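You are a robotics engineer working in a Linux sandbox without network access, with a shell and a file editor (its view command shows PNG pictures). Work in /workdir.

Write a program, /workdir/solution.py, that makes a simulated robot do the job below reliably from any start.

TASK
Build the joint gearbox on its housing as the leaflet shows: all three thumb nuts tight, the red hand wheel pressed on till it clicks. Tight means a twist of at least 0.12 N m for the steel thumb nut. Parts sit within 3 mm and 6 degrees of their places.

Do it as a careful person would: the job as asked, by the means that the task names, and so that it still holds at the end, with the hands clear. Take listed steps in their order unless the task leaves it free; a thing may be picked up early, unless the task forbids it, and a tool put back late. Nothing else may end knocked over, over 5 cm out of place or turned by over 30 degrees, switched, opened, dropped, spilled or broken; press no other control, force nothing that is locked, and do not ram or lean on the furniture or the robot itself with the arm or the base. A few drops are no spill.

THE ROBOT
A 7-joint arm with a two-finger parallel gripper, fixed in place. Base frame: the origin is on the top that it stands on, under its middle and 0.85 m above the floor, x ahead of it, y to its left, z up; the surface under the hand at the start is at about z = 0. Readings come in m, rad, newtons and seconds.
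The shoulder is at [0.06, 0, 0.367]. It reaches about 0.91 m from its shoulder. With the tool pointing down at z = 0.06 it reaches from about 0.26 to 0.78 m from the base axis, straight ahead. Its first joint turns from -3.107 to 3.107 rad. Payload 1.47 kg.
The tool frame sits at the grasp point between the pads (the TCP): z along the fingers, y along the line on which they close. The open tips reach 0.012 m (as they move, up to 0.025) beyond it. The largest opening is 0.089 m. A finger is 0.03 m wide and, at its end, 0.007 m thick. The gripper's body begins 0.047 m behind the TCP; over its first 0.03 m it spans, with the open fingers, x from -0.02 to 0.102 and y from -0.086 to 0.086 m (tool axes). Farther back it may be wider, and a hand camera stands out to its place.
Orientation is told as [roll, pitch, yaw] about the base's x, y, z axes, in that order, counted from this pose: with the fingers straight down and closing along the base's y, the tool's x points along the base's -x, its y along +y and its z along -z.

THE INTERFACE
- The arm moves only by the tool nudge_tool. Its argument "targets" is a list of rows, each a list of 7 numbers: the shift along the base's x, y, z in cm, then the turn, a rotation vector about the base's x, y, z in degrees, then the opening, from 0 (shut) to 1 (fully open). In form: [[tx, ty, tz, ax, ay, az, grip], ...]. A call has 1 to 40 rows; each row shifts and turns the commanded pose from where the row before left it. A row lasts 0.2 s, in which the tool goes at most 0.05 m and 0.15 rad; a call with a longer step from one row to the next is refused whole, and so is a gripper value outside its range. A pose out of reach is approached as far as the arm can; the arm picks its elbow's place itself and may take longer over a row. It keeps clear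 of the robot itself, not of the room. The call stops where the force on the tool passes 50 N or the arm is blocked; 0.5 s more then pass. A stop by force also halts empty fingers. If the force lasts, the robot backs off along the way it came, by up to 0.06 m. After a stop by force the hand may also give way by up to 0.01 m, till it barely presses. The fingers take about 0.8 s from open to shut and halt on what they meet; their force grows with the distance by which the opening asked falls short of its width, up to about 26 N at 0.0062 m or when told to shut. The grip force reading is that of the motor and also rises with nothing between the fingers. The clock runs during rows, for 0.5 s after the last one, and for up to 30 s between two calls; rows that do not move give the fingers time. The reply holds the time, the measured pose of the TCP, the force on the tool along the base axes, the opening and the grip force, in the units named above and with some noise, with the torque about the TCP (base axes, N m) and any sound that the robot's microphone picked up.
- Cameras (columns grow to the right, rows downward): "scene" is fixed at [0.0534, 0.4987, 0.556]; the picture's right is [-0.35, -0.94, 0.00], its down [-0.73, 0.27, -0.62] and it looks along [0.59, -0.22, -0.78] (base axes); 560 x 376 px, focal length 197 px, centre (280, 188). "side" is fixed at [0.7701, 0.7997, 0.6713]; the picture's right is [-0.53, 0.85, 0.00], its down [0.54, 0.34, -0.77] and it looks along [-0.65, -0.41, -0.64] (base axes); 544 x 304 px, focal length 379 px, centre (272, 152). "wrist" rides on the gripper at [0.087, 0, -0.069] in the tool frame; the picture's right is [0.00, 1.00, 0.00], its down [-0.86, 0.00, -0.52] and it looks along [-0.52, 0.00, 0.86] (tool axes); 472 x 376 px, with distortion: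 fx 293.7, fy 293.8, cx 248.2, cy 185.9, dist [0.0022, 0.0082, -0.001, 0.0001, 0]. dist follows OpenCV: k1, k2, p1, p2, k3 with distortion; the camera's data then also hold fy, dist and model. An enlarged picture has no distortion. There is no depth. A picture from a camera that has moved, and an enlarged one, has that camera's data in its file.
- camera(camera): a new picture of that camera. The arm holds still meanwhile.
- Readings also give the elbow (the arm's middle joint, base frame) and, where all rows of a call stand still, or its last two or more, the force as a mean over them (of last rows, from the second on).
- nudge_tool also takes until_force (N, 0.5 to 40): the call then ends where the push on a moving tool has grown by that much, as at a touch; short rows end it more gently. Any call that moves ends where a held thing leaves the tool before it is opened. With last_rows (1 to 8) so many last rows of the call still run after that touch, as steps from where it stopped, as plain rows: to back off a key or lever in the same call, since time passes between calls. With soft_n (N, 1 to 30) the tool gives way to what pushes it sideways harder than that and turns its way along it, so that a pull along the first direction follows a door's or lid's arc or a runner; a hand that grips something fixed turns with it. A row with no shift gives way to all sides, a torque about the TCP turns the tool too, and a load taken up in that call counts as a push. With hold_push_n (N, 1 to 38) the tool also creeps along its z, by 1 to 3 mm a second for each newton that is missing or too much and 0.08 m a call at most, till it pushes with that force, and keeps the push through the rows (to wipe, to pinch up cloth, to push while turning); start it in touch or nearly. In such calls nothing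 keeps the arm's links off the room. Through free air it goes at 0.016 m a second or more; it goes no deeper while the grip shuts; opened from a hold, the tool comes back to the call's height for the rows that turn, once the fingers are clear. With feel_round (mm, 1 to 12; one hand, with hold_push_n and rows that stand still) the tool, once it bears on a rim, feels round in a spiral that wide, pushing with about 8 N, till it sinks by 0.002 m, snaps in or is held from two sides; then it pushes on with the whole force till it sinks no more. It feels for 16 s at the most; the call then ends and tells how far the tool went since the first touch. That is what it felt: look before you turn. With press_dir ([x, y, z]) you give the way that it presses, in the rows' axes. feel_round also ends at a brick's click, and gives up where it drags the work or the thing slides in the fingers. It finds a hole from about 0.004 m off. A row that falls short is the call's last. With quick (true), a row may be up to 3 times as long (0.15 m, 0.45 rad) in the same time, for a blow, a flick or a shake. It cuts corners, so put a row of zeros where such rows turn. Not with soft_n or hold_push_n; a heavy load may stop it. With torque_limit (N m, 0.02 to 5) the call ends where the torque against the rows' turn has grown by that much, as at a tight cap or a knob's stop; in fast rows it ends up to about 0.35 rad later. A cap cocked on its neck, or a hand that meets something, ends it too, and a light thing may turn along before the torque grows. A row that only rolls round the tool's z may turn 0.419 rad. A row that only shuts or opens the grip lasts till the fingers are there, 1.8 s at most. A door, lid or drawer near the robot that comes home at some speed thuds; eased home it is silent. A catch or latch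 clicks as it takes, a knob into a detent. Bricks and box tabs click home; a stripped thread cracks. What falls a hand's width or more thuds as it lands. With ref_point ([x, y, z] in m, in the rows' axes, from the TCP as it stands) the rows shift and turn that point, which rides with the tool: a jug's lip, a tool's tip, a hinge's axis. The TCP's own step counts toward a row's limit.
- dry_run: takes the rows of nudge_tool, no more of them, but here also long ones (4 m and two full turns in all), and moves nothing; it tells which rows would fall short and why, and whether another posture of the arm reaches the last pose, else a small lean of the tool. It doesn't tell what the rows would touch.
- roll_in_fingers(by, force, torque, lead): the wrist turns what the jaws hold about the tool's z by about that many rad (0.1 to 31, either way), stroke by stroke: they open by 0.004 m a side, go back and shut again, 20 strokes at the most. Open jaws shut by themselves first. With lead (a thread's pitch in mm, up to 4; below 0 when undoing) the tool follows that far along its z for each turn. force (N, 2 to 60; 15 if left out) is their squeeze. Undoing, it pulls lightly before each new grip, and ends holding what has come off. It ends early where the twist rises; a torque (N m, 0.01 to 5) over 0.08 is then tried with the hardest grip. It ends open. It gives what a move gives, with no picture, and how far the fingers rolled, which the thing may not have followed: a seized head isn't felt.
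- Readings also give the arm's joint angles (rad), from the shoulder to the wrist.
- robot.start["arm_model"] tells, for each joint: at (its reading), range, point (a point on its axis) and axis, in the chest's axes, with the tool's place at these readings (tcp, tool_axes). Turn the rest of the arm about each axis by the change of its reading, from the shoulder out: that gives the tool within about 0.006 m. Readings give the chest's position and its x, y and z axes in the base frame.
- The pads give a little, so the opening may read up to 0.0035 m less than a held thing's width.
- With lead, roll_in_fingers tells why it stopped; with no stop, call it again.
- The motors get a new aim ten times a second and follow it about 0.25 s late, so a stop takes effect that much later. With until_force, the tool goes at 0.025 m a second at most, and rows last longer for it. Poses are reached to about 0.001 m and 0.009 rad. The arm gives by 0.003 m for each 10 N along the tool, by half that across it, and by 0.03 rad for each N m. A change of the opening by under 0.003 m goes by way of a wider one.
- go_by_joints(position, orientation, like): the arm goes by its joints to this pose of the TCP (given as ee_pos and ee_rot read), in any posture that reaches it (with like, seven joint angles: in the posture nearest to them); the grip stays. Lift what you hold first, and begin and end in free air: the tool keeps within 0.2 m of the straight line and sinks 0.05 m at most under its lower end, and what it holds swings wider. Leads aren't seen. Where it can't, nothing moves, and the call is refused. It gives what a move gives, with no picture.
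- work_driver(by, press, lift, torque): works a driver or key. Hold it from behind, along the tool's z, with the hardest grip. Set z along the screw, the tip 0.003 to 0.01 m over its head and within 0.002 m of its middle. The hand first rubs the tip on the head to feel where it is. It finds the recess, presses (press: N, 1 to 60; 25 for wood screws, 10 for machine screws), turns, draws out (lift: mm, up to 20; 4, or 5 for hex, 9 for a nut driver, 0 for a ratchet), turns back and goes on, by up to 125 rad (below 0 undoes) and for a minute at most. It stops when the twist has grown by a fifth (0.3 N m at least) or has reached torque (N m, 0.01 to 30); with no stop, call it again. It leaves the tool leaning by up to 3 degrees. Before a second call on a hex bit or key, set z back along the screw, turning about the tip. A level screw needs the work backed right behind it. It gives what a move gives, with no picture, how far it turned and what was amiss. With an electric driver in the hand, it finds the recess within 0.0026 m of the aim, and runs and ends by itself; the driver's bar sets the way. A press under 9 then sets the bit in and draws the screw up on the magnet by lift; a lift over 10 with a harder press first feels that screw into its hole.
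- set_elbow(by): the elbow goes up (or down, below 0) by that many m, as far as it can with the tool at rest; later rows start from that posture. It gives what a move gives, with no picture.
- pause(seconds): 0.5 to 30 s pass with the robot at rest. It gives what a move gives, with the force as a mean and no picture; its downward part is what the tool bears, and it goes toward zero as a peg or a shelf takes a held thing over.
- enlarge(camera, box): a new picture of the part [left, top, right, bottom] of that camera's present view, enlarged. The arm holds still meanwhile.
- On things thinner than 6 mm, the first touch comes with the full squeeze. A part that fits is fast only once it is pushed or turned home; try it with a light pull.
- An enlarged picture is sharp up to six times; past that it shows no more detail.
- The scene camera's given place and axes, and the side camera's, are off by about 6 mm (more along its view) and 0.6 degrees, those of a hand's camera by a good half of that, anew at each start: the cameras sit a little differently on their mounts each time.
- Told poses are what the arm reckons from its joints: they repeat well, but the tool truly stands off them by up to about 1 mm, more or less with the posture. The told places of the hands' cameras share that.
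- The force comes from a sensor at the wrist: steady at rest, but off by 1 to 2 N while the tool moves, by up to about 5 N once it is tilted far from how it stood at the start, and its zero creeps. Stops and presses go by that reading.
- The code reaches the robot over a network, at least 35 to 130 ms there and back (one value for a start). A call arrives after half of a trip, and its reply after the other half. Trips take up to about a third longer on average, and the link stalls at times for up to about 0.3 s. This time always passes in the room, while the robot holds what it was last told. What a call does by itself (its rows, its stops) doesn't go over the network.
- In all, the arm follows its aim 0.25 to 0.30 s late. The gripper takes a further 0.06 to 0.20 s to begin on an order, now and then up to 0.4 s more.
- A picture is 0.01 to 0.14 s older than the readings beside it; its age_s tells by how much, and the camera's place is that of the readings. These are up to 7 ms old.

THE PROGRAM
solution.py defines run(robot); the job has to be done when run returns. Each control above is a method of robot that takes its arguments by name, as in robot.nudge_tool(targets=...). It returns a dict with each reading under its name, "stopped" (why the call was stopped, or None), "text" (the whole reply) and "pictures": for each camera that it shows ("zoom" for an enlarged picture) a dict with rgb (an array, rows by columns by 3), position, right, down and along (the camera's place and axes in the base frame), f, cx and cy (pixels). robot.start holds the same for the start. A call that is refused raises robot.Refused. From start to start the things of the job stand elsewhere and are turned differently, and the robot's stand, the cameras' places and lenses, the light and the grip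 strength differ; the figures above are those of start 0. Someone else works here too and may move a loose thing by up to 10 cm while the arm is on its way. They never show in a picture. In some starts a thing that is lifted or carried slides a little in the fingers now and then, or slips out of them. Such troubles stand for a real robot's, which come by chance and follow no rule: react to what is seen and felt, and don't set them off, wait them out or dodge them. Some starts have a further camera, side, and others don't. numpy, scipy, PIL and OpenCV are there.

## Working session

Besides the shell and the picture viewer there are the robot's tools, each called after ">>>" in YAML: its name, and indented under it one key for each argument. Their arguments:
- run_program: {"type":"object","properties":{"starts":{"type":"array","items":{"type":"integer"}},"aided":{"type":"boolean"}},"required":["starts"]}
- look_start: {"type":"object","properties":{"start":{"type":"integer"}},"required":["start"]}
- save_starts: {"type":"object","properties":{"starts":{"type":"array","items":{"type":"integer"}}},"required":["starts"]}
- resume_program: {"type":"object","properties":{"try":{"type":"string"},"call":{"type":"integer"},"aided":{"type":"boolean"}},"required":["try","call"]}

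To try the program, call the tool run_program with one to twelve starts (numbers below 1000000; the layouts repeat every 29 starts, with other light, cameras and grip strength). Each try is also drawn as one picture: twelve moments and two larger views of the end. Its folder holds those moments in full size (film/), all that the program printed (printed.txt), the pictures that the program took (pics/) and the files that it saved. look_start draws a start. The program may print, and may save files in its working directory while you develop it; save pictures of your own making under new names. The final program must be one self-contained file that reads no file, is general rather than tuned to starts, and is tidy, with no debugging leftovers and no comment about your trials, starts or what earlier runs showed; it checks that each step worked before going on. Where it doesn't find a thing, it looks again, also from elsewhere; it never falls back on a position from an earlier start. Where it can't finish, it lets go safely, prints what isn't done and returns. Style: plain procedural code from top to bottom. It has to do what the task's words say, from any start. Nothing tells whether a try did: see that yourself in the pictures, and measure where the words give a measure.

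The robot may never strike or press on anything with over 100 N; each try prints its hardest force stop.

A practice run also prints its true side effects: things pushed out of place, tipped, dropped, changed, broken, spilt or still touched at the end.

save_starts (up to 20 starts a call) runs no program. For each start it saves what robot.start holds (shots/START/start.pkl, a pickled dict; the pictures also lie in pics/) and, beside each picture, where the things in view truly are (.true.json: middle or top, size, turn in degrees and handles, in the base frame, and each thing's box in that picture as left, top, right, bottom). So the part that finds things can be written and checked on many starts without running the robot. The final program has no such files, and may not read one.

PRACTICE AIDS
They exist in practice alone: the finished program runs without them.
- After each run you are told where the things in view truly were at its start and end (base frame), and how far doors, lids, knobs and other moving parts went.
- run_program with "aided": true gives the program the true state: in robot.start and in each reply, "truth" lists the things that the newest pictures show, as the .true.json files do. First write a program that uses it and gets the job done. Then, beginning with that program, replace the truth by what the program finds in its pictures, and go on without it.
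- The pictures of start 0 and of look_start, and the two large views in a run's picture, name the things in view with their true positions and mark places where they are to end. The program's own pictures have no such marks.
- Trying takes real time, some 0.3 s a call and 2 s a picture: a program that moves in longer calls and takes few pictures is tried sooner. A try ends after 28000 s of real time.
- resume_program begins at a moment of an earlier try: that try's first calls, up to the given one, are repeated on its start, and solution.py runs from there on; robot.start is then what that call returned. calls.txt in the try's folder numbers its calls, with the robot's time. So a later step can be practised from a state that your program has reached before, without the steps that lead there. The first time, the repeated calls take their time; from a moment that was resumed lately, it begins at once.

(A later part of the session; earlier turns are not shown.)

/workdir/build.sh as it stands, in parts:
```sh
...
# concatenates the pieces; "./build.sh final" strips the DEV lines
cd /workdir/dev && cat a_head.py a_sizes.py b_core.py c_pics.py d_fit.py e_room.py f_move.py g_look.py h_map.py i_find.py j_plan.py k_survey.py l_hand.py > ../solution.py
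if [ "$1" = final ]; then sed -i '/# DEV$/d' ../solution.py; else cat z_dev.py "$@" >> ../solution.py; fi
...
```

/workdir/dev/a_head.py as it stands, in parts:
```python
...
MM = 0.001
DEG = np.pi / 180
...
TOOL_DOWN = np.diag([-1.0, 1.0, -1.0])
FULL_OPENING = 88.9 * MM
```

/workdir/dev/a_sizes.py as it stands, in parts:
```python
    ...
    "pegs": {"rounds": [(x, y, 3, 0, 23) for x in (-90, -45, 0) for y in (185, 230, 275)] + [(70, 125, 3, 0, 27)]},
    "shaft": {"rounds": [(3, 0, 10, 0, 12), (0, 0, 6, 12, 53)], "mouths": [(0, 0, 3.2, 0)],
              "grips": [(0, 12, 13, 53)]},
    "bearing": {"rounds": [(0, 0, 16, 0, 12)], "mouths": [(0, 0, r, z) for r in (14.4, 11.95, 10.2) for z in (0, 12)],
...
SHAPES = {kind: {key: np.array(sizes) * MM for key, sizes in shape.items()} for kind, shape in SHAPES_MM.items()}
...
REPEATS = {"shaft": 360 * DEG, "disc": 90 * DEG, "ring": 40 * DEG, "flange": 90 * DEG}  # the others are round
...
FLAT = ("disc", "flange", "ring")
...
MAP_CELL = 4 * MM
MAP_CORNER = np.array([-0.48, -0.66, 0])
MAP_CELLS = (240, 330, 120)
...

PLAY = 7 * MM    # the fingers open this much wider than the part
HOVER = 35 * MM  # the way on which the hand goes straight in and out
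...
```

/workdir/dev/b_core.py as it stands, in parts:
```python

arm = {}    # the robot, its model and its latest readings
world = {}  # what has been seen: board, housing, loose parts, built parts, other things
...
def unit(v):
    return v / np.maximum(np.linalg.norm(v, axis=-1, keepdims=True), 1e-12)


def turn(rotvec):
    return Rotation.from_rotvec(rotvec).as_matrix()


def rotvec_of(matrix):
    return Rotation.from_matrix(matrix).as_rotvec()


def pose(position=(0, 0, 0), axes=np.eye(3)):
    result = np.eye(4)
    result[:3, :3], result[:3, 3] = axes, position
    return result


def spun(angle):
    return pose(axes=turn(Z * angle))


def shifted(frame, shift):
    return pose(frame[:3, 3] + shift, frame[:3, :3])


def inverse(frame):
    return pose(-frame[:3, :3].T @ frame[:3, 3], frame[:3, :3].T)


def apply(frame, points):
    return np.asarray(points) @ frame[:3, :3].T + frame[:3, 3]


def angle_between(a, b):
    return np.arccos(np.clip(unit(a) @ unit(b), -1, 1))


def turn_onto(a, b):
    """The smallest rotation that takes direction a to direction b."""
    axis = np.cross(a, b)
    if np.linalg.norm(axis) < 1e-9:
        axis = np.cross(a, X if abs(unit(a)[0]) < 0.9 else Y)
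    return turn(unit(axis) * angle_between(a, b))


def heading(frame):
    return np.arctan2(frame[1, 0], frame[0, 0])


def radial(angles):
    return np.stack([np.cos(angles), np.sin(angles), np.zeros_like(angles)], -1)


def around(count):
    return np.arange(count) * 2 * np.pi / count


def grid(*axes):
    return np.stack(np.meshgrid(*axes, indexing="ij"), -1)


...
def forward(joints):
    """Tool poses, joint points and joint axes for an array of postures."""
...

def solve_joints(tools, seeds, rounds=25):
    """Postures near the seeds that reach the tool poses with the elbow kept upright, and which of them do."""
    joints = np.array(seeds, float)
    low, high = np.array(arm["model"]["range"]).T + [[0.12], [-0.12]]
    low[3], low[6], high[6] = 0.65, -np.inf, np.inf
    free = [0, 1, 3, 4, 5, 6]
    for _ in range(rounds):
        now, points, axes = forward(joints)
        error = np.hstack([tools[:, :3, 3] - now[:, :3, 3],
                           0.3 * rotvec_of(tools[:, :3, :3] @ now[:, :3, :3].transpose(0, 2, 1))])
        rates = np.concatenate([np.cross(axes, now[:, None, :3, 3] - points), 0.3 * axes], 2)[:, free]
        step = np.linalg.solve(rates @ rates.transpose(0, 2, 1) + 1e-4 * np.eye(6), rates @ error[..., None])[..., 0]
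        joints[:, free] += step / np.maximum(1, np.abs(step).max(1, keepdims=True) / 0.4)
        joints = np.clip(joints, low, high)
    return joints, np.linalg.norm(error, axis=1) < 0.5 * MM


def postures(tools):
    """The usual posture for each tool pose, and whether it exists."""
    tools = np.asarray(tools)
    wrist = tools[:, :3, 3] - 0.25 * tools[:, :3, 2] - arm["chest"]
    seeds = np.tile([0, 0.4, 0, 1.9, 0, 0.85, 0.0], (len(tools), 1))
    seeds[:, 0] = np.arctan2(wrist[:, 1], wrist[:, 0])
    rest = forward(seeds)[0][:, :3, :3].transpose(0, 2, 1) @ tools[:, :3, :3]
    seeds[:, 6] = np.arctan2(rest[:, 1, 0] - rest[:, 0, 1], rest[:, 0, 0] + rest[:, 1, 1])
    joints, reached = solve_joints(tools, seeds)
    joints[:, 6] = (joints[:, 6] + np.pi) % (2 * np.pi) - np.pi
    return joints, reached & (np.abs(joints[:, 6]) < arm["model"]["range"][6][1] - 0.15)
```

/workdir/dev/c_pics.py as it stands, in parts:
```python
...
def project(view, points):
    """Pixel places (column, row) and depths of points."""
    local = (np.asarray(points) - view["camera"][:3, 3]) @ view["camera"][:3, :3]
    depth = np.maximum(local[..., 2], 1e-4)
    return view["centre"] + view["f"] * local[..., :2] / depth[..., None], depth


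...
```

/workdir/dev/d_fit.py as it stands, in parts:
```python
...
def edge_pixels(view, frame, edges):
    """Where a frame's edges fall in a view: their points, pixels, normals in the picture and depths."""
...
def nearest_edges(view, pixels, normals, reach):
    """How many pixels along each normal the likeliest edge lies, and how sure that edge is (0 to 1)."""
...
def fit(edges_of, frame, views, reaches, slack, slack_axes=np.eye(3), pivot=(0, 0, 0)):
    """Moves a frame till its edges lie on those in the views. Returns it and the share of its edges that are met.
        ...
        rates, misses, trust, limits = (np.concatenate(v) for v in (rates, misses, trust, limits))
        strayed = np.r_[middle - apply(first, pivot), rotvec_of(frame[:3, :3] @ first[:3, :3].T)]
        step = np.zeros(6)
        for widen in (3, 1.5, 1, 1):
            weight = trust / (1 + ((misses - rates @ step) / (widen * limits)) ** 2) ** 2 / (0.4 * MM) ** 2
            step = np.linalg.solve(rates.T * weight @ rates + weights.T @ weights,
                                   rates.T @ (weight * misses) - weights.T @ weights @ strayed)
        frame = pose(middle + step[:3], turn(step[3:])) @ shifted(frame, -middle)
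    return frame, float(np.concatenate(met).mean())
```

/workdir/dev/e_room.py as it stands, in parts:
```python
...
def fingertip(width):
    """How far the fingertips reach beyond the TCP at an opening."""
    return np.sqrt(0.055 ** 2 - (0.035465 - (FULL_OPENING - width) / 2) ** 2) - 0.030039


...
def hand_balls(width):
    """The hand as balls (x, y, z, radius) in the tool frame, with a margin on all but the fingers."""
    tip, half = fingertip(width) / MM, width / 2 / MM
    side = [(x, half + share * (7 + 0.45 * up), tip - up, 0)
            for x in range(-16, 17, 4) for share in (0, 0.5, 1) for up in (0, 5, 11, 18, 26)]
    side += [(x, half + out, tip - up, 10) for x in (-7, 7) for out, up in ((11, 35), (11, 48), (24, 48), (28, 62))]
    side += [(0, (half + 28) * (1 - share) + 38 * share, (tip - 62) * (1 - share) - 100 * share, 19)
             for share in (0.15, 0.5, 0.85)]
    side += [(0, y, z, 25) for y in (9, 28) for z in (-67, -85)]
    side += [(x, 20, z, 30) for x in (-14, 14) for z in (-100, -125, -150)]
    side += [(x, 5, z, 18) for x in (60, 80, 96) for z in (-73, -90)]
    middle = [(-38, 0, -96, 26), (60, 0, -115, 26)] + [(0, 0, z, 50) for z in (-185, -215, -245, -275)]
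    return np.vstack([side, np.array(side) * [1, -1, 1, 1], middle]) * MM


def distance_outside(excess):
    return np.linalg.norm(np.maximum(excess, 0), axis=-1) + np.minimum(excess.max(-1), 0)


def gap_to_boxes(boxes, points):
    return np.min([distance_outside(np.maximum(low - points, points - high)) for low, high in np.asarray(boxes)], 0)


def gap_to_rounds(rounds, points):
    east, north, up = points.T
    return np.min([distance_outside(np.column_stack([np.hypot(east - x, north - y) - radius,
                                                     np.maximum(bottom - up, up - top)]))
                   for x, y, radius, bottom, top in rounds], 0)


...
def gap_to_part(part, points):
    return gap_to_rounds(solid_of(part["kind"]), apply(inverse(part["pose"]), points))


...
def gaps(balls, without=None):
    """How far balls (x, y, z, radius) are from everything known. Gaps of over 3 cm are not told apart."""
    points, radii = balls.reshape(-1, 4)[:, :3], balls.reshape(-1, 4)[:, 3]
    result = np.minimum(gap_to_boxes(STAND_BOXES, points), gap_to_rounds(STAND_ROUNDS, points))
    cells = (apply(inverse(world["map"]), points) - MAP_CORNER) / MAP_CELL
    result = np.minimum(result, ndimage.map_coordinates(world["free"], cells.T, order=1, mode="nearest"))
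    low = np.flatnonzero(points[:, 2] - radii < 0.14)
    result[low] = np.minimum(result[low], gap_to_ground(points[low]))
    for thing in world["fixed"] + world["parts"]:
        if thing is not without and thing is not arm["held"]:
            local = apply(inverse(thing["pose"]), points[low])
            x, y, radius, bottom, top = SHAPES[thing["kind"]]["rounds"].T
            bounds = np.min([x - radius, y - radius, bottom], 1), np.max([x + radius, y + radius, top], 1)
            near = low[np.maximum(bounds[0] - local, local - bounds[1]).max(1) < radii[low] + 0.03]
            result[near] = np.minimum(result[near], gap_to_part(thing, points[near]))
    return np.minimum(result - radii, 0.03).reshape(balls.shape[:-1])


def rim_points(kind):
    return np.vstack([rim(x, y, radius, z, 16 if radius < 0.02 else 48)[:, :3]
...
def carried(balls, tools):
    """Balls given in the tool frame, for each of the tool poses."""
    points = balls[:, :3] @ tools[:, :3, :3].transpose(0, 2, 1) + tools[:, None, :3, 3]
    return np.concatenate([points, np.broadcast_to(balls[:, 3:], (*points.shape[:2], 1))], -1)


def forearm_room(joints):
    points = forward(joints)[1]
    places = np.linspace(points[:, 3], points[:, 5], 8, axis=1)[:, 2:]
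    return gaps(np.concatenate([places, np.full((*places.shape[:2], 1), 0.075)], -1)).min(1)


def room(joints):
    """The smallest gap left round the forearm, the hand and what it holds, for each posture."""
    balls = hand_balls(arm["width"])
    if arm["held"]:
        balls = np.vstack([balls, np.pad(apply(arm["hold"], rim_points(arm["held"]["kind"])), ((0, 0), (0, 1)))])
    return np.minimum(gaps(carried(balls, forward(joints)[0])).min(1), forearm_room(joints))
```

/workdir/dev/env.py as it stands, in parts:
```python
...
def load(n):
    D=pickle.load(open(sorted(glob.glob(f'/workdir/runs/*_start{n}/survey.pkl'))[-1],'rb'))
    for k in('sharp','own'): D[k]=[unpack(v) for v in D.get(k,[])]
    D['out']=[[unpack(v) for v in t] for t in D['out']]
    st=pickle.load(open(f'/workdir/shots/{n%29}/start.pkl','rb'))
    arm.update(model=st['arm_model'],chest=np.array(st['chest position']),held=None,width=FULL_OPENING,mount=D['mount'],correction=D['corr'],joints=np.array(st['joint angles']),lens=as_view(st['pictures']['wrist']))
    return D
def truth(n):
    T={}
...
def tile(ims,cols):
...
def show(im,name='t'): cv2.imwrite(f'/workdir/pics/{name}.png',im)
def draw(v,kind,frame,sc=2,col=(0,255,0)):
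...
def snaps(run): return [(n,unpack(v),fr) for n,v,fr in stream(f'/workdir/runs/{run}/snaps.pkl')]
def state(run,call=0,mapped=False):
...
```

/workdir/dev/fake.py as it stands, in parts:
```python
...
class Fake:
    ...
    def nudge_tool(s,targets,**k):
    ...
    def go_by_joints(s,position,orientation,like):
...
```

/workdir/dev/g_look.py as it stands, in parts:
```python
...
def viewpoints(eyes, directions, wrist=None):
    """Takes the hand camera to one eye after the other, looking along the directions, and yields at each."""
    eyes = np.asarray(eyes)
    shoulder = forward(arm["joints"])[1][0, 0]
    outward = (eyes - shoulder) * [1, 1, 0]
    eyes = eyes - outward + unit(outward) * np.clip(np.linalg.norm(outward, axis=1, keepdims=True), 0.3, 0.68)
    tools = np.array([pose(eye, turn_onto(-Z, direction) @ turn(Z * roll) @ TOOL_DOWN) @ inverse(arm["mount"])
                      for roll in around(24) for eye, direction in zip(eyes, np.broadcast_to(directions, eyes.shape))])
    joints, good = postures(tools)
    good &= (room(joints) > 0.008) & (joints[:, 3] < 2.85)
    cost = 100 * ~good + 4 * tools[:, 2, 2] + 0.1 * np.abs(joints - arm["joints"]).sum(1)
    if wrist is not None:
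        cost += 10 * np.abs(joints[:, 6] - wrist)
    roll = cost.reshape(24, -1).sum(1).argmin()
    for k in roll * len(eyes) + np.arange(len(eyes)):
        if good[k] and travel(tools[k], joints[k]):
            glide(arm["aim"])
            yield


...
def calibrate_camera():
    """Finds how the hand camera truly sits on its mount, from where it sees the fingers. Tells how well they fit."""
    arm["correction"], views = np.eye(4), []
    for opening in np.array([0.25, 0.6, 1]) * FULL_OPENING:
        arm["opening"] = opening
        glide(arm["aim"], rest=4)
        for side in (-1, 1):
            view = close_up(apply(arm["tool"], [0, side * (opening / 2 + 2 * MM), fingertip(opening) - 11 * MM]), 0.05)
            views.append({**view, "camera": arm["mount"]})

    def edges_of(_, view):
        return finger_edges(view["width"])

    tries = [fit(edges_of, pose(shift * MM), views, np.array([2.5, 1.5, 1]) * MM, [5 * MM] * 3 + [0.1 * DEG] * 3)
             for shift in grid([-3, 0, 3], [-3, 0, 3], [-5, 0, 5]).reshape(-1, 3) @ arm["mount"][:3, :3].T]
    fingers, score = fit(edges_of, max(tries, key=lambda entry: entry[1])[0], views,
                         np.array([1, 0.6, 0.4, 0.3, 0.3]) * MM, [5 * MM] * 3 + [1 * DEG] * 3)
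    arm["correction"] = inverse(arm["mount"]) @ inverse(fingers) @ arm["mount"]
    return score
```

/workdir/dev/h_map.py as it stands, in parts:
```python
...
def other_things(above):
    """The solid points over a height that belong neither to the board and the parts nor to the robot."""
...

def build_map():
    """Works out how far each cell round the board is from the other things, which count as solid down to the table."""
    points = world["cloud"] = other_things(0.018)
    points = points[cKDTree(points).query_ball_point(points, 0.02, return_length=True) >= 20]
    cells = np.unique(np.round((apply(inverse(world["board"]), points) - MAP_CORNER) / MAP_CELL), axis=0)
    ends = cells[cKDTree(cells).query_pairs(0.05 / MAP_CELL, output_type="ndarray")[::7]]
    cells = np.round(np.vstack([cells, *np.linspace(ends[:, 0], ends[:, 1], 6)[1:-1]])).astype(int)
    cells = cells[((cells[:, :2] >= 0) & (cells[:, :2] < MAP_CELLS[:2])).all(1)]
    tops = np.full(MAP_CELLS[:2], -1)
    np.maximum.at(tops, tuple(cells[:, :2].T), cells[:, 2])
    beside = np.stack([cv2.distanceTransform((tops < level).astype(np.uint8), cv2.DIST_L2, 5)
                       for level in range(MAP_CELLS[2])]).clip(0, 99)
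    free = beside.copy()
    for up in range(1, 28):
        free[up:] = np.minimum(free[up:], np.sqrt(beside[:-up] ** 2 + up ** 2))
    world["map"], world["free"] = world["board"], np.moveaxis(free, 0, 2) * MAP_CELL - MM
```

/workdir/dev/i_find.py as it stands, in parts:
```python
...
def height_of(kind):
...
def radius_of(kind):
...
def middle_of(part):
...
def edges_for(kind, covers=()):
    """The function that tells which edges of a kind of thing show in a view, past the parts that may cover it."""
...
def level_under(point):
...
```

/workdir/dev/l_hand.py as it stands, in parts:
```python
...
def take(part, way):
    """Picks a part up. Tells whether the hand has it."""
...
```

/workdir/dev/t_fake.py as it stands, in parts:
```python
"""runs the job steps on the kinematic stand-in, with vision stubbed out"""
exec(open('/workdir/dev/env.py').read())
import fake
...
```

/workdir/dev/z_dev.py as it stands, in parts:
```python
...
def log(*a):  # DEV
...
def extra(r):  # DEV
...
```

```bash
cd /workdir
export OMP_NUM_THREADS=1; cat > /tmp/a.py <<'E'
exec(open('/workdir/dev/env.py').read())
import re
E=np.array([[float(x) for x in re.search(r'err \[([^]]*)\]',l).group(1).split()] for f in glob.glob('runs/009*/log.txt') for l in open(f) if "'until_force': 5" in l and 'stopped' not in l])
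print(len(E),E.mean(0),E.std(0))
# shaft top shape
R=[]
for run in ('009_start2','009_start15','009_start26'):
    state(run)
    for n,v,fr in snaps(run)[:3]: R.append((dict(world),v,fr[0]))
for top,r,ch in [(53,6,0),(53,5,1),(53,5.2,1),(53,5.2,1.5),(53,5,2),(53.5,5,1.5),(54,5,2),(52.5,5,1),(54,5,1)]:
    SHAPES['shaft']['rounds'][1,4]=(top-ch)*MM; SHAPES['shaft']['mouths']=np.array([(0,0,3.2,0),(0,0,r,top)])*MM; o=[]
    for w,v,f in R:
        world.update(w); g,s=fit(edges_for('shaft'),f,[v],np.array([1.5,1,.6,.4,.3])*MM,[2e-3]*3+[1e-5,1e-5,.5])
        _,px,nm,d=edge_pixels(v,g,edges_for('shaft')(g,v)); off,su=nearest_edges(v,px,nm,3); o.append((s,np.average(np.minimum(np.abs(off*d/v['f']*1e3),.5),weights=su),heading(g)/DEG,(g-f)[2,3]*1e3))
    o=np.array(o); print(top,r,ch,o.mean(0)[[0,1,3]],o[:,2].round())
E
python3 /tmp/a.py; grep -rh "commanded" runs/00[3-8]*/printed.txt runs/00[3-8]*/log.txt 2>/dev/null | cut -c1-200 | sort | uniq -c | head -5
```

```text
55 [0.031 0.045 0.146] [0.46  0.408 0.402]
53 6 0 [ 0.816  0.143 -1.953] [-148.    3.    4.  146.   -1.    6.   -9.   -1.   -1.]
53 5 1 [ 0.871  0.117 -1.112] [-150.   -2.    3.  147.   -1.    8.  -10.   -0.   -1.]
53 5.2 1 [ 0.881  0.118 -1.673] [-149.   -2.    3.  146.   -1.    7.  -11.   -0.   -1.]
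53 5.2 1.5 [ 0.876  0.118 -1.394] [-150.   -2.    3.  147.   -1.    7.  -10.   -0.   -1.]
53 5 2 [ 0.866  0.109 -0.994] [-150.    2.    3.  147.   -1.    8.  -10.   -0.   -1.]
53.5 5 1.5 [ 0.873  0.11  -1.697] [-149.    1.    3.  146.   -1.    7.  -10.    0.   -1.]
54 5 2 [ 0.848  0.121 -1.678] [-149.    4.    4.  146.   -2.    7.   -9.    3.   -1.]
52.5 5 1 [ 0.878  0.121 -0.672] [-150.   -3.    3.  147.   -1.    8.  -10.   -0.   -1.]
54 5 1 [ 0.835  0.13  -1.931] [-149.    4.    4.  145.   -2.    7.   -9.   -0.   -1.]
```

```bash
cd /workdir; export OMP_NUM_THREADS=1; cat > /tmp/a.py <<'E'
exec(open('/workdir/dev/env.py').read())
print([(t['name'],t['size']) for t in truth(2) if 'shaft' in t['name']])
ims=[]
SHAPES['shaft']['rounds'][1,4]=51.5*MM; SHAPES['shaft']['mouths']=np.array([(0,0,3.2,0),(0,0,5,53)])*MM
for run in ('009_start2','009_start15','009_start26'):
    state(run); sn=snaps(run)
    for k in (1,2):
        n,v,fr=sn[k]; f=fr[0]
        if k==2:
            h,s=fit(edges_for('housing',[{'kind':'shaft','pose':f}]),world['housing'],[v],np.array([1.5,1,.6,.4])*MM,[1e-3]*3+[.002,.002,.01]); f=shifted(f,Z*(h[2,3]-f[2,3]))
        g,s=fit(edges_for('shaft'),f,[v],np.array([1.5,1,.6,.4,.3])*MM,[2e-3]*2+[1e-6,1e-5,1e-5,.5])
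        if k==2: print(run,s,(g-h)[:3,3]@v['tool'][:3,:3]*1e3,heading(g)/DEG)
        im=draw(v,'shaft',g,3); c=project(v,apply(g,Z*.028))[0]*3; ims.append(im[max(0,int(c[1])-350):int(c[1])+480,int(c[0])-135:int(c[0])+135])
show(tile(ims,6))
E
python3 /tmp/a.py
```

```text
[('red cam shaft', [0.02, 0.02, 0.053])]
009_start2 0.8701985120278206 [-0.294  0.216  0.008] 3.1846530196128207
009_start15 0.8958273825703843 [-0.111 -0.224 -0.002] 7.69706126516696
009_start26 0.8865890357877226 [-0.227  0.326  0.   ] 0.06161237003352402
```

View /workdir/pics/t.png

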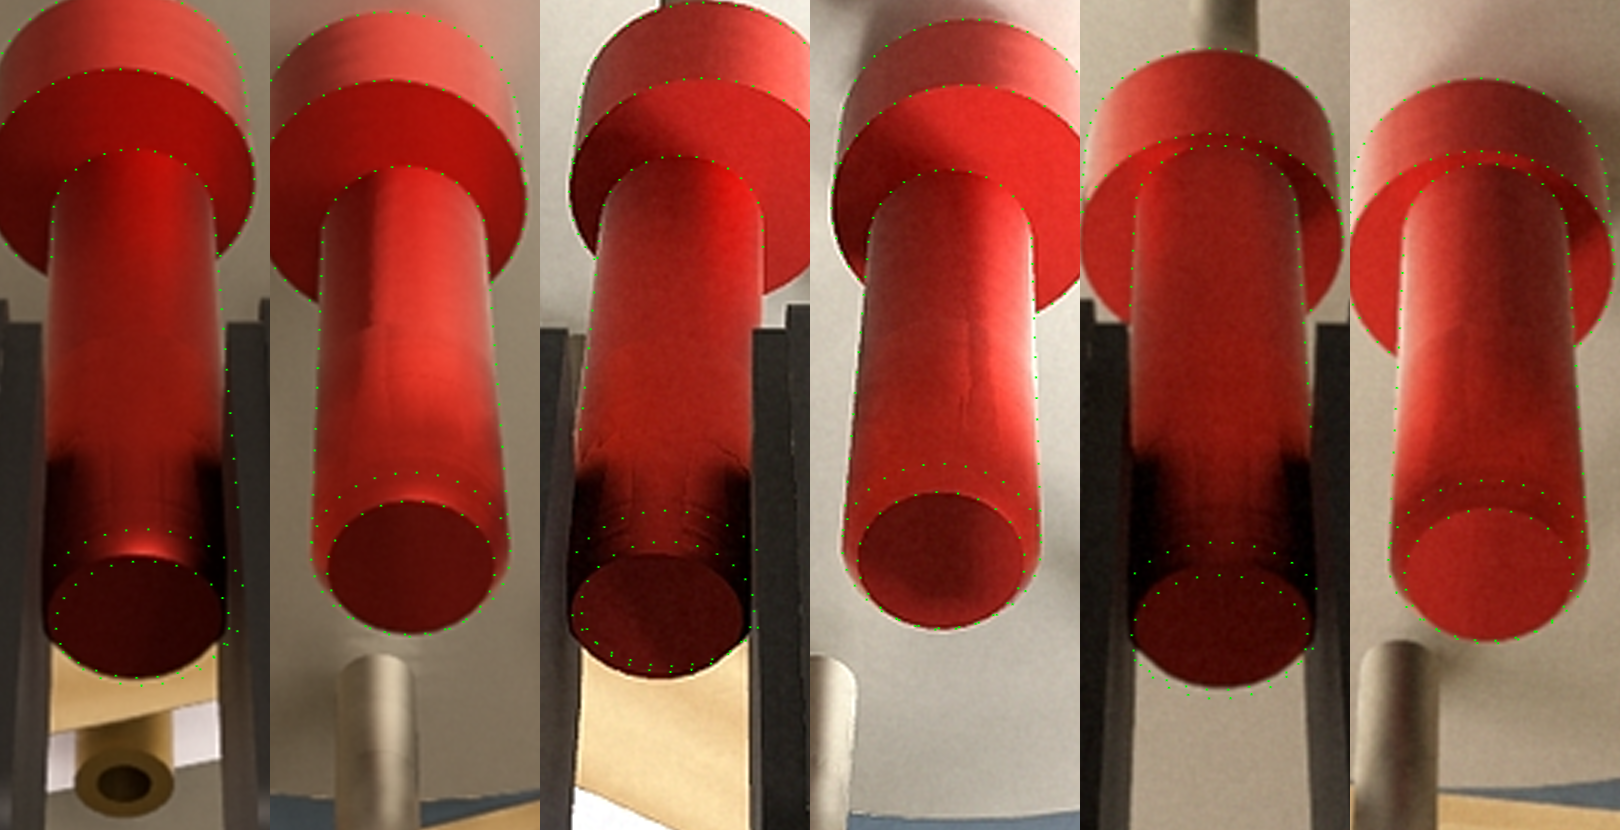

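```bash
cd /workdir; mkdir -p old && cp -r dev/*.py old/ && cat > dev/f_move.py <<'E'


# ---------------------------------------------------------------- moving

def note(reply):
    """Keeps the readings of a reply."""
    arm["tool"] = pose(reply["ee_pos"], Rotation.from_euler("xyz", reply["ee_rot"]).as_matrix() @ TOOL_DOWN)
    arm["joints"] = np.array(reply["joint angles"])
    arm["width"] = reply["grip_width"]
    arm["twist"] = reply["torque"][2]
    arm["sounds"] += [row for row in reply["text"].splitlines() if row.startswith("heard")]
    arm["aim"] = arm["tool"]
    arm["force"] = np.array(reply.get("mean force", reply["ft_force"]))  # DEV
    if "heard" in reply["text"]: log("  HEARD", arm["sounds"][-1:])  # DEV
    return reply


def is_at(tool, tolerance=5 * MM):
    return distance(arm["tool"], tool) < tolerance and np.linalg.norm(twist_between(arm["tool"], tool)) < 0.1


def send(aims, **options):
    """Moves the tool from pose to pose, a row for each. Tells whether it ran through without a stop."""
    opening = float(np.clip(arm["opening"] / FULL_OPENING, 0, 1))
    for first in range(0, len(aims), 40):
        stops = [arm["aim"], *aims[first:first + 40]]
        rows = [np.r_[100 * (b - a)[:3, 3], twist_between(a, b) / DEG, opening].round(7).tolist()
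                for a, b in zip(stops, stops[1:])]
        reply = note(arm["robot"].nudge_tool(targets=rows, **options))
        if "hold_push_n" in options or reply["stopped"] or not is_at(stops[-1], 2 * MM): log("  send", options, "err", (arm["tool"] - stops[-1])[:3, 3] * 1e3, "F", arm["force"], "w %.1f" % (arm["width"] * 1e3), extra(reply))  # DEV
        if reply["stopped"]:
            return False
        if "hold_push_n" not in options and is_at(stops[-1]):
            arm["aim"] = stops[-1]
    return True


def glide(goal, speed=0.15, rest=0, **options):
    """Moves the tool along a straight line, then stands still for so many rows. Tells whether nothing stopped it."""
    start = arm["aim"]
    shift, twist = (goal - start)[:3, 3], twist_between(start, goal)
    count = int(max(np.linalg.norm(shift) / (ROW_TIME * speed), np.linalg.norm(twist) / 0.12)) + 1
    aims = [pose(start[:3, 3] + share * shift, turn(share * twist) @ start[:3, :3])
            for share in np.minimum(np.arange(1, count + rest + 1) / count, 1)]
    through = send(aims, **options)
    if not through and "until_force" in options:
        arm["aim"] = pose(start[:3, 3] + unit(shift) * (unit(shift) @ (arm["tool"] - start)[:3, 3]), goal[:3, :3])
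    return through


def roll(angle, step=0.4, **options):
    """Turns the tool about its own axis. Tells whether nothing stopped it."""
    return send([arm["aim"] @ spun(part) for part in np.linspace(0, angle, int(abs(angle) / step) + 2)[1:]], **options)


def stand_still():
    glide(arm["aim"])


def set_fingers(opening, rest=0):
    arm["opening"] = opening
    glide(arm["aim"], rest=rest)


def swing_by_joints(joints, tool):
    """Lets the robot go to a posture. Tells whether nothing stopped it."""
    try:
        reply = note(arm["robot"].go_by_joints(
            position=tool[:3, 3].tolist(), like=joints.tolist(),
            orientation=Rotation.from_matrix(tool[:3, :3] @ TOOL_DOWN).as_euler("xyz").tolist()))
    except arm["robot"].Refused:
        log("  refused", sys.exc_info()[1], arm["joints"], joints)  # DEV
        return True
    if reply["stopped"] or np.abs(arm["joints"] - joints).max() > 0.25: log("  swing", arm["joints"], joints, extra(reply))  # DEV
    if not reply["stopped"] and is_at(tool):
        arm["aim"] = tool
    return not reply["stopped"]


def swing_by_rows(joints, tool):
    """Leads the tool gently along the way that the joints take to a posture. Tells whether nothing stopped it."""
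    fine = forward(np.linspace(arm["joints"], joints, 21))[0]
    pace = max(max(distance(a, b) / 0.035, np.linalg.norm(twist_between(a, b)) / 0.12) for a, b in zip(fine, fine[1:]))
    through = send([*forward(np.linspace(arm["joints"], joints, int(20 * pace) + 3))[0][1:-1], tool])
    if np.abs(arm["joints"] - joints).max() > 0.6: log("  rows", arm["joints"], joints)  # DEV
    return through


def swing(joints, tool=None):
    """Goes to a posture. Tells whether the tool got there."""
    tool = forward(joints)[0][0] if tool is None else tool
    first, second = (swing_by_rows, swing_by_joints) if arm["held"] else (swing_by_joints, swing_by_rows)
    return first(joints, tool) and (is_at(tool) or second(joints, tool)) and is_at(tool)


def travel(tool, joints):
    """Takes the tool to a pose on a free way. Tells whether it got there."""
    start = arm["joints"]
    middle = radial((start[0] + joints[0]) / 2)
    between = pose(arm["shoulder"] * [1, 1, 0] + 0.38 * middle,
                   turn(Z * ((start[0] + joints[0] - start[6] - joints[6]) / 2 + np.pi)) @ TOOL_DOWN)
    ways = [[]]
    for rise in (0.04, 0.10, 0.20):
        found, reached = postures([shifted(arm["tool"], Z * rise), shifted(between, Z * (0.12 + rise)),
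                                   shifted(tool, Z * rise)])
        ways += [list(found[use]) for use in ([0], [2], [1], [0, 2], [0, 1], [1, 2], [0, 1, 2]) if reached[use].all()]
    best = (-np.inf, None)
    for way in ways:
        stops = [start, *way, joints]
        path = np.vstack([np.linspace(a, b, 2 + int(np.abs(b - a).max() / 0.025)) for a, b in zip(stops, stops[1:])])
        left = room(path)
        places = forward(path)[0][:, :3, 3]
        wanted = np.minimum(0.015, np.min([left[end] + 0.2 * np.linalg.norm(places - places[end], axis=1)
                                           for end in (0, -1)], 0))
        best = max(best, ((left - wanted).min(), way), key=lambda entry: entry[0])
        if best[0] > -MM:
            break
    if best[0] < -MM: log("  tight way %.1f" % (best[0] * 1e3), len(best[1]))  # DEV
    return best[0] > -8 * MM and all(swing(stop) for stop in best[1]) and swing(joints, tool)
E
cat > dev/j_plan.py <<'E'


# ---------------------------------------------------------------- planning how to take and place a part

def crowding(gap):
    """The cost of a gap round the hand: nothing from 3 mm on, and endless where the hand would touch."""
    return np.where(gap < 0, np.inf, 4 * np.clip(1 - gap / (3 * MM), 0, 1) ** 2)


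def way_up(tools):
    """The steepest direction along the pads of each tool pose."""
    return unit(Z - tools[..., :3, 1] * tools[..., 2, 1, None])


def pose_costs(tools, backs, opening, without=None):
    """What speaks against each tool pose and the straight way back from it, and the posture at the end of that way."""
    costs, joints = np.zeros(len(tools)), np.zeros((len(tools), 7))
    backs, balls = np.broadcast_to(backs, (len(tools), 3)), hand_balls(opening)
    few = balls[(np.abs(balls[:, 0]) == balls[0, 0]) & (balls[:, 2] == balls[0, 2]) | (balls[:, 3] > 20 * MM)]
    for share, some, solve in ((0, few, False), (0, balls[::5], True), (0, balls, False), (0.2, balls[::2], False),
                               (0.55, balls[::2], False), (1, balls[::2], True)):
        live = np.flatnonzero(costs < np.inf)
        if not len(live):
            break
        moved = tools[live]
        moved[:, :3, 3] += share * backs[live]
        costs[live] = np.maximum(costs[live], crowding(gaps(carried(some, moved), without).min(1)))
        live, moved = live[costs[live] < np.inf], moved[costs[live] < np.inf]
        if solve and len(live):
            found, good = postures(moved)
            good &= (forearm_room(found) > 0) & ((share == 0) | (np.abs(found - joints[live]).max(1) < 0.7))
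            costs[live[~good]], joints[live] = np.inf, found
    return costs + (np.abs(joints[:, 6]) - 2.3).clip(0) + 2 * (0.4 - np.abs(joints[:, 5])).clip(0), joints


@lru_cache(None)
def holds_on(offset, width, bottom, top):
    """The tool poses, in a part's frame, that bring the pads onto a grip, and what speaks against each."""
    lean, aside, depth = grid(around(48), np.arange(-8, 9) * 1.6 * MM, np.arange(-4, 9) * 1.2 * MM).reshape(-1, 3).T
    middles = np.column_stack([aside, 0 * aside, fingertip(width) - depth])
    tools = np.tile(np.eye(4), (len(lean), 1, 1))
    tools[:, :3, :3] = turn(np.outer(lean, Y)) @ TOOL_DOWN
    tools[:, :3, 3] = [0, offset, (bottom + top) / 2] - np.einsum("nij,nj->ni", tools[:, :3, :3], middles)
    side = middles[:, None] + np.linspace(-0.5, 0.5, 41)[:, None] * (top - bottom) * tools[:, None, 2, :3]
    inset = np.minimum(PAD_HALF - np.abs(side[..., 0]), fingertip(width) - PAD_SETBACK - side[..., 2])
    covered = (inset > 0).mean(1)
    enough = np.minimum(covered * max(1, (top - bottom) / (7 * MM)), 1)
    costs = (3 * (1 - enough) + 0.4 * (1 - covered) + 3 * (1 - inset.max(1) / (3.5 * MM)).clip(0)
             + 30 * np.abs(aside) + 2 * (width > 0.06))
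    good = (enough > 0.5) & (inset.max(1) > 1.5 * MM)
    return tools[good], costs[good]


def ways_round(frames, grip, surcharge=0.0):
    """The ways (tool pose, width, cost) to take a grip from above, for each of the frames that it is given in."""
    holds, costs = holds_on(*grip)
    ways = np.zeros((len(frames), len(holds)), [("tool", float, (4, 4)), ("width", float), ("cost", float)])
    ways["tool"], ways["width"] = np.asarray(frames)[:, None] @ holds, grip[1]
    slant, askew = np.arccos(np.clip(-ways["tool"][..., 2, 2], -1, 1)), np.abs(ways["tool"][..., 2, 1])
    ways["cost"] = costs + 0.6 * slant + 3 * askew + surcharge
    return ways[(slant < STEEPEST) & (askew < 0.45)]


def exact_ways(part):
    """The ways to take a part across its axis, so that it keeps its pose in the fingers."""
    frame = part["pose"]
    level = (world["board"][:3, 1] if abs(frame[2, 2]) > 0.99 else np.cross(Z, frame[:3, 2])) @ frame[:3, :3]
    frames = [frame @ spun(angle) for angle in np.arctan2(-level[0], level[1]) + around(24)]
    return np.concatenate([ways_round(frames, tuple(grip)) for grip in SHAPES[part["kind"]]["grips"]])


def rough_ways(part):
    """The ways to take a part by its middle from any side, in which it may swivel as the fingers close."""
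    rims, ways = apply(part["pose"], rim_points(part["kind"])), []
    for angle in heading(world["board"]) + around(24):
        frame = pose(middle_of(part), turn(Z * angle))
        across = apply(inverse(frame), rims)[:, 1]
        skew = abs(np.sin(2 * angle_between(frame[:3, 1], part["pose"][:3, 2])))
        ways.append(ways_round([frame @ pose(Y * (across.min() + across.max()) / 2)],
                               (0, round(np.ptp(across), 3), -MM, MM), 0.7 + 0.7 * skew))
    return np.concatenate(ways)


def best_goal(part, hold, width, goals, rise, start):
    """The goal that a part held in this way is best brought to, the first ones by choice: cost, pose, posture above."""
    best = (np.inf, None, None)
    for first in range(0, len(goals), 72):
        some = goals[first:first + 72]
        if first / len(goals) + 0.3 < best[0]:
            costs, joints = pose_costs(some @ inverse(hold), Z * rise, width + PLAY, part)
            costs += 0.03 * np.abs(joints - start).sum(1) + (first + np.arange(len(some))) // 24 * 24 / len(goals)
            if costs.min() < best[0]:
                best = (costs.min(), some[costs.argmin()], joints[costs.argmin()])
    return best


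def resting_tilt(lean, tilts):
    """The tilt, within a range, at which to set down a part whose axis leans by so much from the fingers'."""
    return np.clip(lean - 60 * DEG, *tilts)


def best_way(part, ways, goals_for, rise, tilts=(0, 0)):
    """The best of the ways to take a part that lets it reach one of the goals for its hold, or None."""
    lean = np.arccos(np.clip(-ways["tool"][:, :3, 2] @ part["pose"][:3, 2], -1, 1))
    slant = np.abs(lean - resting_tilt(lean, tilts))
    ways = ways.copy()
    ways["cost"] += 0.6 * slant + 0.5 * slant ** 2
    for failed in world["failed ways"]:
        ways["cost"] += 2 * np.exp(-((ways["tool"] - failed)[:, :3] ** 2 * [4, 4, 4, 2000]).sum((1, 2)))
    ways = ways[slant < STEEPEST]
    ways = ways[np.argsort(ways["cost"])]
    best, tried, hits = {"cost": np.inf}, set(), 0
    for batch in np.split(ways, np.cumsum(np.minimum(50 * 2 ** np.arange(40), 3000))):
        if not len(batch) or batch["cost"][0] + 0.4 > best["cost"] or hits > 10:
            break
        joints = np.zeros((len(batch), 7))
        for width in np.unique(batch["width"]):
            alike = batch["width"] == width
            tools = batch["tool"][alike]
            costs, joints[alike] = pose_costs(tools, HOVER * way_up(tools), width + PLAY)
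            batch["cost"][alike] += costs + 0.03 * np.abs(joints[alike] - arm["joints"]).sum(1)
        enough = hits + 3
        for k in np.argsort(batch["cost"]):
            tool, width, cost = batch[k]
            if cost + 0.2 >= best["cost"] or hits == enough:
                break
            hold = inverse(tool) @ part["pose"]
            likeness = (width, *hold[:3, 0 if part["kind"] in REPEATS else 2:].round(4).ravel())
            if likeness not in tried:
                tried.add(likeness)
                cost += best_goal(part, hold, width, goals_for(hold), rise, joints[k])[0]
                hits += cost < np.inf
                if cost < best["cost"]:
                    best = {"cost": cost, "tool": tool, "hold": hold, "width": width, "joints": joints[k], "tilts": tilts}
    return best if best["cost"] < np.inf else None


def free_spots(part):
    """A few places on open ground within easy reach where a part can be set down, the best first."""
    spots = apply(world["board"], grid(np.arange(-0.19, 0.11, 0.01), np.arange(-0.3, 0.301, 0.01), [0]).reshape(-1, 3))
    spots[:, 2] = level_under(spots)
    size = max(radius_of(part["kind"]), height_of(part["kind"]) / 2)
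    spots = spots[(level_under(spots[:, None] + (size + 0.012) * radial(around(8))) == spots[:, 2:]).all(1)]
    radii = np.linspace(0, size + 0.05, 14)
    probes = spots[:, None, None] + radii[:, None, None] * radial(around(24)) + Z * 4 * MM
    blocked = gaps(np.pad(probes, ((0, 0),) * 3 + ((0, 1),)), part) < 3.9 * MM
    open_radius = np.cumprod(~blocked.any(2), 1).mean(1) * radii[-1]
    reach = np.linalg.norm((spots - arm["shoulder"])[:, :2], axis=1)
    merit = (open_radius + spots[:, 2] - 0.2 * (np.abs(reach - 0.46) - 0.09).clip(0)
             - 0.02 * np.linalg.norm(spots - part["pose"][:3, 3], axis=1))
    merit[open_radius < size + 0.012] = -np.inf
    chosen = []
    while len(chosen) < 6 and merit.max() > -np.inf:
        chosen.append(spots[merit.argmax()])
        merit[np.linalg.norm(spots - chosen[-1], axis=1) < 0.07] = -np.inf
    return chosen


def resting_poses(kind, hold, spots, tilts):
    """The poses in which a part held in this way touches down on the spots, tilted within a range."""
    hanging = TOOL_DOWN @ hold[:3, :3]
    lean = angle_between(hanging[:, 2], Z)
    axis = unit(np.cross(hanging[:, 2], Z) + 1e-9 * Y)
    frame = pose(axes=turn(axis * (lean - resting_tilt(lean, tilts))) @ hanging) @ pose(-Z * height_of(kind) / 2)
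    frame = shifted(frame, -Z * apply(frame, rim_points(kind))[:, 2].min())
    turned = [spun(angle) @ frame for angle in around(24)]
    return np.array([shifted(frame, spot) for spot in spots for frame in turned])


def plan_move(part):
    """How to take a part: straight to its seat if that can be done, or else to a place where it is easier to take."""
    kind, ways, seats = part["kind"], exact_ways(part), release_poses(part)
    direct = ways
    if kind == "nut":  # it has to be on the axis about which the hand turns
        local = inverse(part["pose"]) @ ways["tool"]
        direct = ways[(local[:, 2, 2] < -0.999) & (np.linalg.norm(local[:, :2, 3], axis=1) < 0.1 * MM)]
    way = best_way(part, direct, lambda hold: seats, rise_of(kind))
    if way:
        return {**way, "direct": True}
    spots = free_spots(part)
    options = [(ways, (0, SETTLING_TILTS.get(kind, 0) * DEG))]
    if kind not in FLAT:
        options.append((np.concatenate([ways, rough_ways(part)]) if kind != "shaft" else ways, LYING))
    for ways, tilts in options:
        way = best_way(part, ways, lambda hold: resting_poses(kind, hold, spots, tilts), HOVER, tilts)
        if way:
            return {**way, "direct": False}
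    return None
E
python3 - <<'E'
import re
def sub(f,a,b,n=1):
    s=open('/workdir/dev/'+f).read(); assert a in s,(f,a); open('/workdir/dev/'+f,'w').write(s.replace(a,b) if n==0 else s.replace(a,b,n))
open('/workdir/dev/ed.py','w').write('''def sub(f,a,b,n=1):
    s=open('/workdir/dev/'+f).read(); assert a in s,(f,a); open('/workdir/dev/'+f,'w').write(s.replace(a,b) if n==0 else s.replace(a,b,n))
def between(f,a,b,new):
    s=open('/workdir/dev/'+f).read(); i=s.index(a); j=s.index(b,i) if b else len(s); open('/workdir/dev/'+f,'w').write(s[:i]+new+s[j:])
''')
exec(open('/workdir/dev/ed.py').read())
sub('a_sizes.py','''(0, 0, 6, 12, 53)], "mouths": [(0, 0, 3.2, 0)],
              "grips": [(0, 12, 13, 53)]},''','''(0, 0, 6, 12, 51.5)], "mouths": [(0, 0, 3.2, 0), (0, 0, 5, 53)],
              "grips": [(0, 12, 31, 51), (0, 12, 16, 36)]},''')
between('a_sizes.py','PLAY = 7','arm = {}','''PAD_HALF = 14.3 * MM
PAD_SETBACK = 0.9 * MM  # from the fingertip
ROW_TIME = 0.2
PLAY = 7 * MM           # the fingers open this much wider than the part
HOVER = 35 * MM         # the way on which the hand goes straight in and out
STEEPEST = 73 * DEG     # the most that the hand may slant
LYING = (90 * DEG, 90 * DEG)
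SETTLING_TILTS = {"roller": 20, "nut": 22, "wheel": 25, "bearing": 25}  # degrees from which a part falls upright
TIGHT = 0.135           # N m

# Heights of a part's underside over the housing's floor, in mm: where it meets what it goes onto, how far it slides
# on by itself, and where it sits in the end. They are listed in the order of the leaflet.
HEIGHTS = {"shaft": (30, 0, 0), "bearing": (53, 0, 0), "disc": (53, 0, 0), "roller": (41, 0, 0), "ring": (53, 20, 20),
           "nut": (41, 34, 28), "flange": (35, 2, 2), "wheel": (53, 42, 41)}

''')
sub('b_core.py','def turn_onto','''def distance(a, b):
    return np.linalg.norm((a - b)[..., :3, 3], axis=-1)


def twist_between(a, b):
    return rotvec_of(b[:3, :3] @ a[:3, :3].T)


def turn_onto''')
sub('b_core.py','''        rates = np.concatenate([np.cross(axes''','''        if np.abs(error).max() < 0.01 * MM:
            break
        rates = np.concatenate([np.cross(axes''')
sub('b_core.py','rounds=25','rounds=16')
sub('b_core.py','return joints, reached & (np.abs','return joints, reached & (joints[:, 3] < 2.85) & (np.abs')
sub('g_look.py','good &= (room(joints) > 0.008) & (joints[:, 3] < 2.85)','good &= room(joints) > 0.008')
sub('g_look.py','''    shoulder = forward(arm["joints"])[1][0, 0]
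    outward = (eyes - shoulder)''','''    outward = (eyes - arm["shoulder"])''')
sub('g_look.py','''            glide(arm["aim"])''','''            stand_still()''')
sub('g_look.py','''        arm["opening"] = opening
        glide(arm["aim"], rest=4)''','''        set_fingers(opening, rest=4)''')
sub('e_room.py','''    side = [(x, half + share * (7 + 0.45 * up), tip - up, 0)
            for x in range(-16, 17, 4) for share in (0, 0.5, 1) for up in (0, 5, 11, 18, 26)]''','''    side = [(x, half + share * (7 + 0.45 * up), tip - up, 0) for up in (0, 3, 6, 9, 12, 15, 18, 22, 26)
            for x in (np.linspace(15, -15, 9) if up == 0 else (16, 8, 0, -8, -16) if up % 9 == 0 else (16, -16))
            for share in (0, 0.5, 1)]''')
sub('e_room.py','''    for thing in world["fixed"] + world["parts"]:
        if thing is not without and thing is not arm["held"]:
            local = apply(inverse(thing["pose"]), points[low])
            x, y, radius, bottom, top = SHAPES[thing["kind"]]["rounds"].T
            bounds = np.min([x - radius, y - radius, bottom], 1), np.max([x + radius, y + radius, top], 1)
            near = low[np.maximum(bounds[0] - local, local - bounds[1]).max(1) < radii[low] + 0.03]
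            result[near] = np.minimum(result[near], gap_to_part(thing, points[near]))
    return np.minimum(result - radii, 0.03).reshape(balls.shape[:-1])


def rim_points''','''    east, north, up = np.ascontiguousarray(points[low].T)
    reach = radii[low] + 0.02
    for thing in world["fixed"] + world["parts"]:
        rims = apply(thing["pose"], rim_points(thing["kind"]))
        middle, half = (rims.max(0) + rims.min(0)) / 2, np.ptp(rims, axis=0) / 2
        near = low[(np.abs(east - middle[0]) - half[0] < reach) & (np.abs(north - middle[1]) - half[1] < reach)
                   & (up - rims[:, 2].max() < reach)]
        if len(near) and thing is not without and thing is not arm["held"]:
            result[near] = np.minimum(result[near], gap_to_part(thing, points[near]))
    return np.minimum(result - radii, 0.02).reshape(balls.shape[:-1])


@lru_cache(None)
def rim_points''')
sub('e_room.py','Gaps of over 3 cm','Gaps of over 2 cm')
sub('e_room.py','''    east, north, up = points.T
    return np.min([distance_outside(np.column_stack([np.hypot(east - x, north - y) - radius,
                                                     np.maximum(bottom - up, up - top)]))
                   for x, y, radius, bottom, top in rounds], 0)''','''    east, north, up = np.ascontiguousarray(points.T)
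    return np.min([distance_outside([np.hypot(east - x, north - y) - radius, np.maximum(bottom - up, up - top)])
                   for x, y, radius, bottom, top in rounds], 0)''')
sub('e_room.py','''    return np.linalg.norm(np.maximum(excess, 0), axis=-1) + np.minimum(excess.max(-1), 0)''','''    """The signed distance from a body, given by how much points exceed its bounds in each direction."""
    return np.sqrt((np.maximum(excess, 0) ** 2).sum(0)) + np.minimum(np.max(excess, 0), 0)''')
sub('e_room.py','''    return np.min([distance_outside(np.maximum(low - points, points - high)) for low, high in np.asarray(boxes)], 0)''','''    points = np.ascontiguousarray(points.T)
    return np.min([distance_outside(np.maximum(low - points, points - high)) for low, high in boxes[..., None]], 0)''')
between('h_map.py','def build_map',None,'''def build_map():
    """Works out how far each cell round the board is from the other things, taken as solid down to the table."""
    points = world["cloud"] = other_things(0.018)
    points = points[cKDTree(points).query_ball_point(points, 0.02, return_length=True) >= 20]
    for _ in range(2):  # draws the scattered points together onto the edges that they come from
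        points = np.reshape([points[near].mean(0) for near in cKDTree(points).query_ball_point(points, 8 * MM)], (-1, 3))
    fine = np.array([0.5, 0.5, 1]) * MAP_CELL
    cells = np.unique(np.round((apply(inverse(world["board"]), points) - MAP_CORNER) / fine), axis=0)
    ends = cells[cKDTree(cells * fine).query_pairs(0.05, output_type="ndarray")[::3]]
    cells = np.round(np.vstack([cells, *np.linspace(ends[:, 0], ends[:, 1], 10)[1:-1]])).astype(int)
    tops = np.full(2 * np.array(MAP_CELLS[:2]), -1)
    cells = cells[((cells[:, :2] >= 0) & (cells[:, :2] < tops.shape)).all(1)]
    np.maximum.at(tops, tuple(cells[:, :2].T), cells[:, 2])
    beside = np.stack([cv2.distanceTransform((tops < level).astype(np.uint8), cv2.DIST_L2, 5)[::2, ::2] / 2
                       for level in range(MAP_CELLS[2])]).clip(0, 99)
    free = beside.copy()
    for up in range(1, 25):
        free[up:] = np.minimum(free[up:], np.sqrt(beside[:-up] ** 2 + up ** 2))
    world["map"], world["free"] = world["board"], np.moveaxis(free, 0, 2) * MAP_CELL - MM
''')
sub('d_fit.py','return frame, float(np.concatenate(met).mean())','return frame, float(np.concatenate(met).sum() / max(len(misses), 25))')
E
python3 -c "
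import pickle; s=pickle.load(open('/workdir/shots/0/start.pkl','rb')); print(list(s))"
```

```text
['stopped', 'text', 'clock', 'ee_pos', 'ee_rot', 'ft_force', 'torque', 'grip_width', 'grip_force', 'joint angles', 'elbow', 'chest position', 'chest axes', 'pictures', 'arm_model']Traceback (most recent call last):
  File "<stdin>", line 13, in <module>
  File "<string>", line 4, in between
ValueError: substring not found
```

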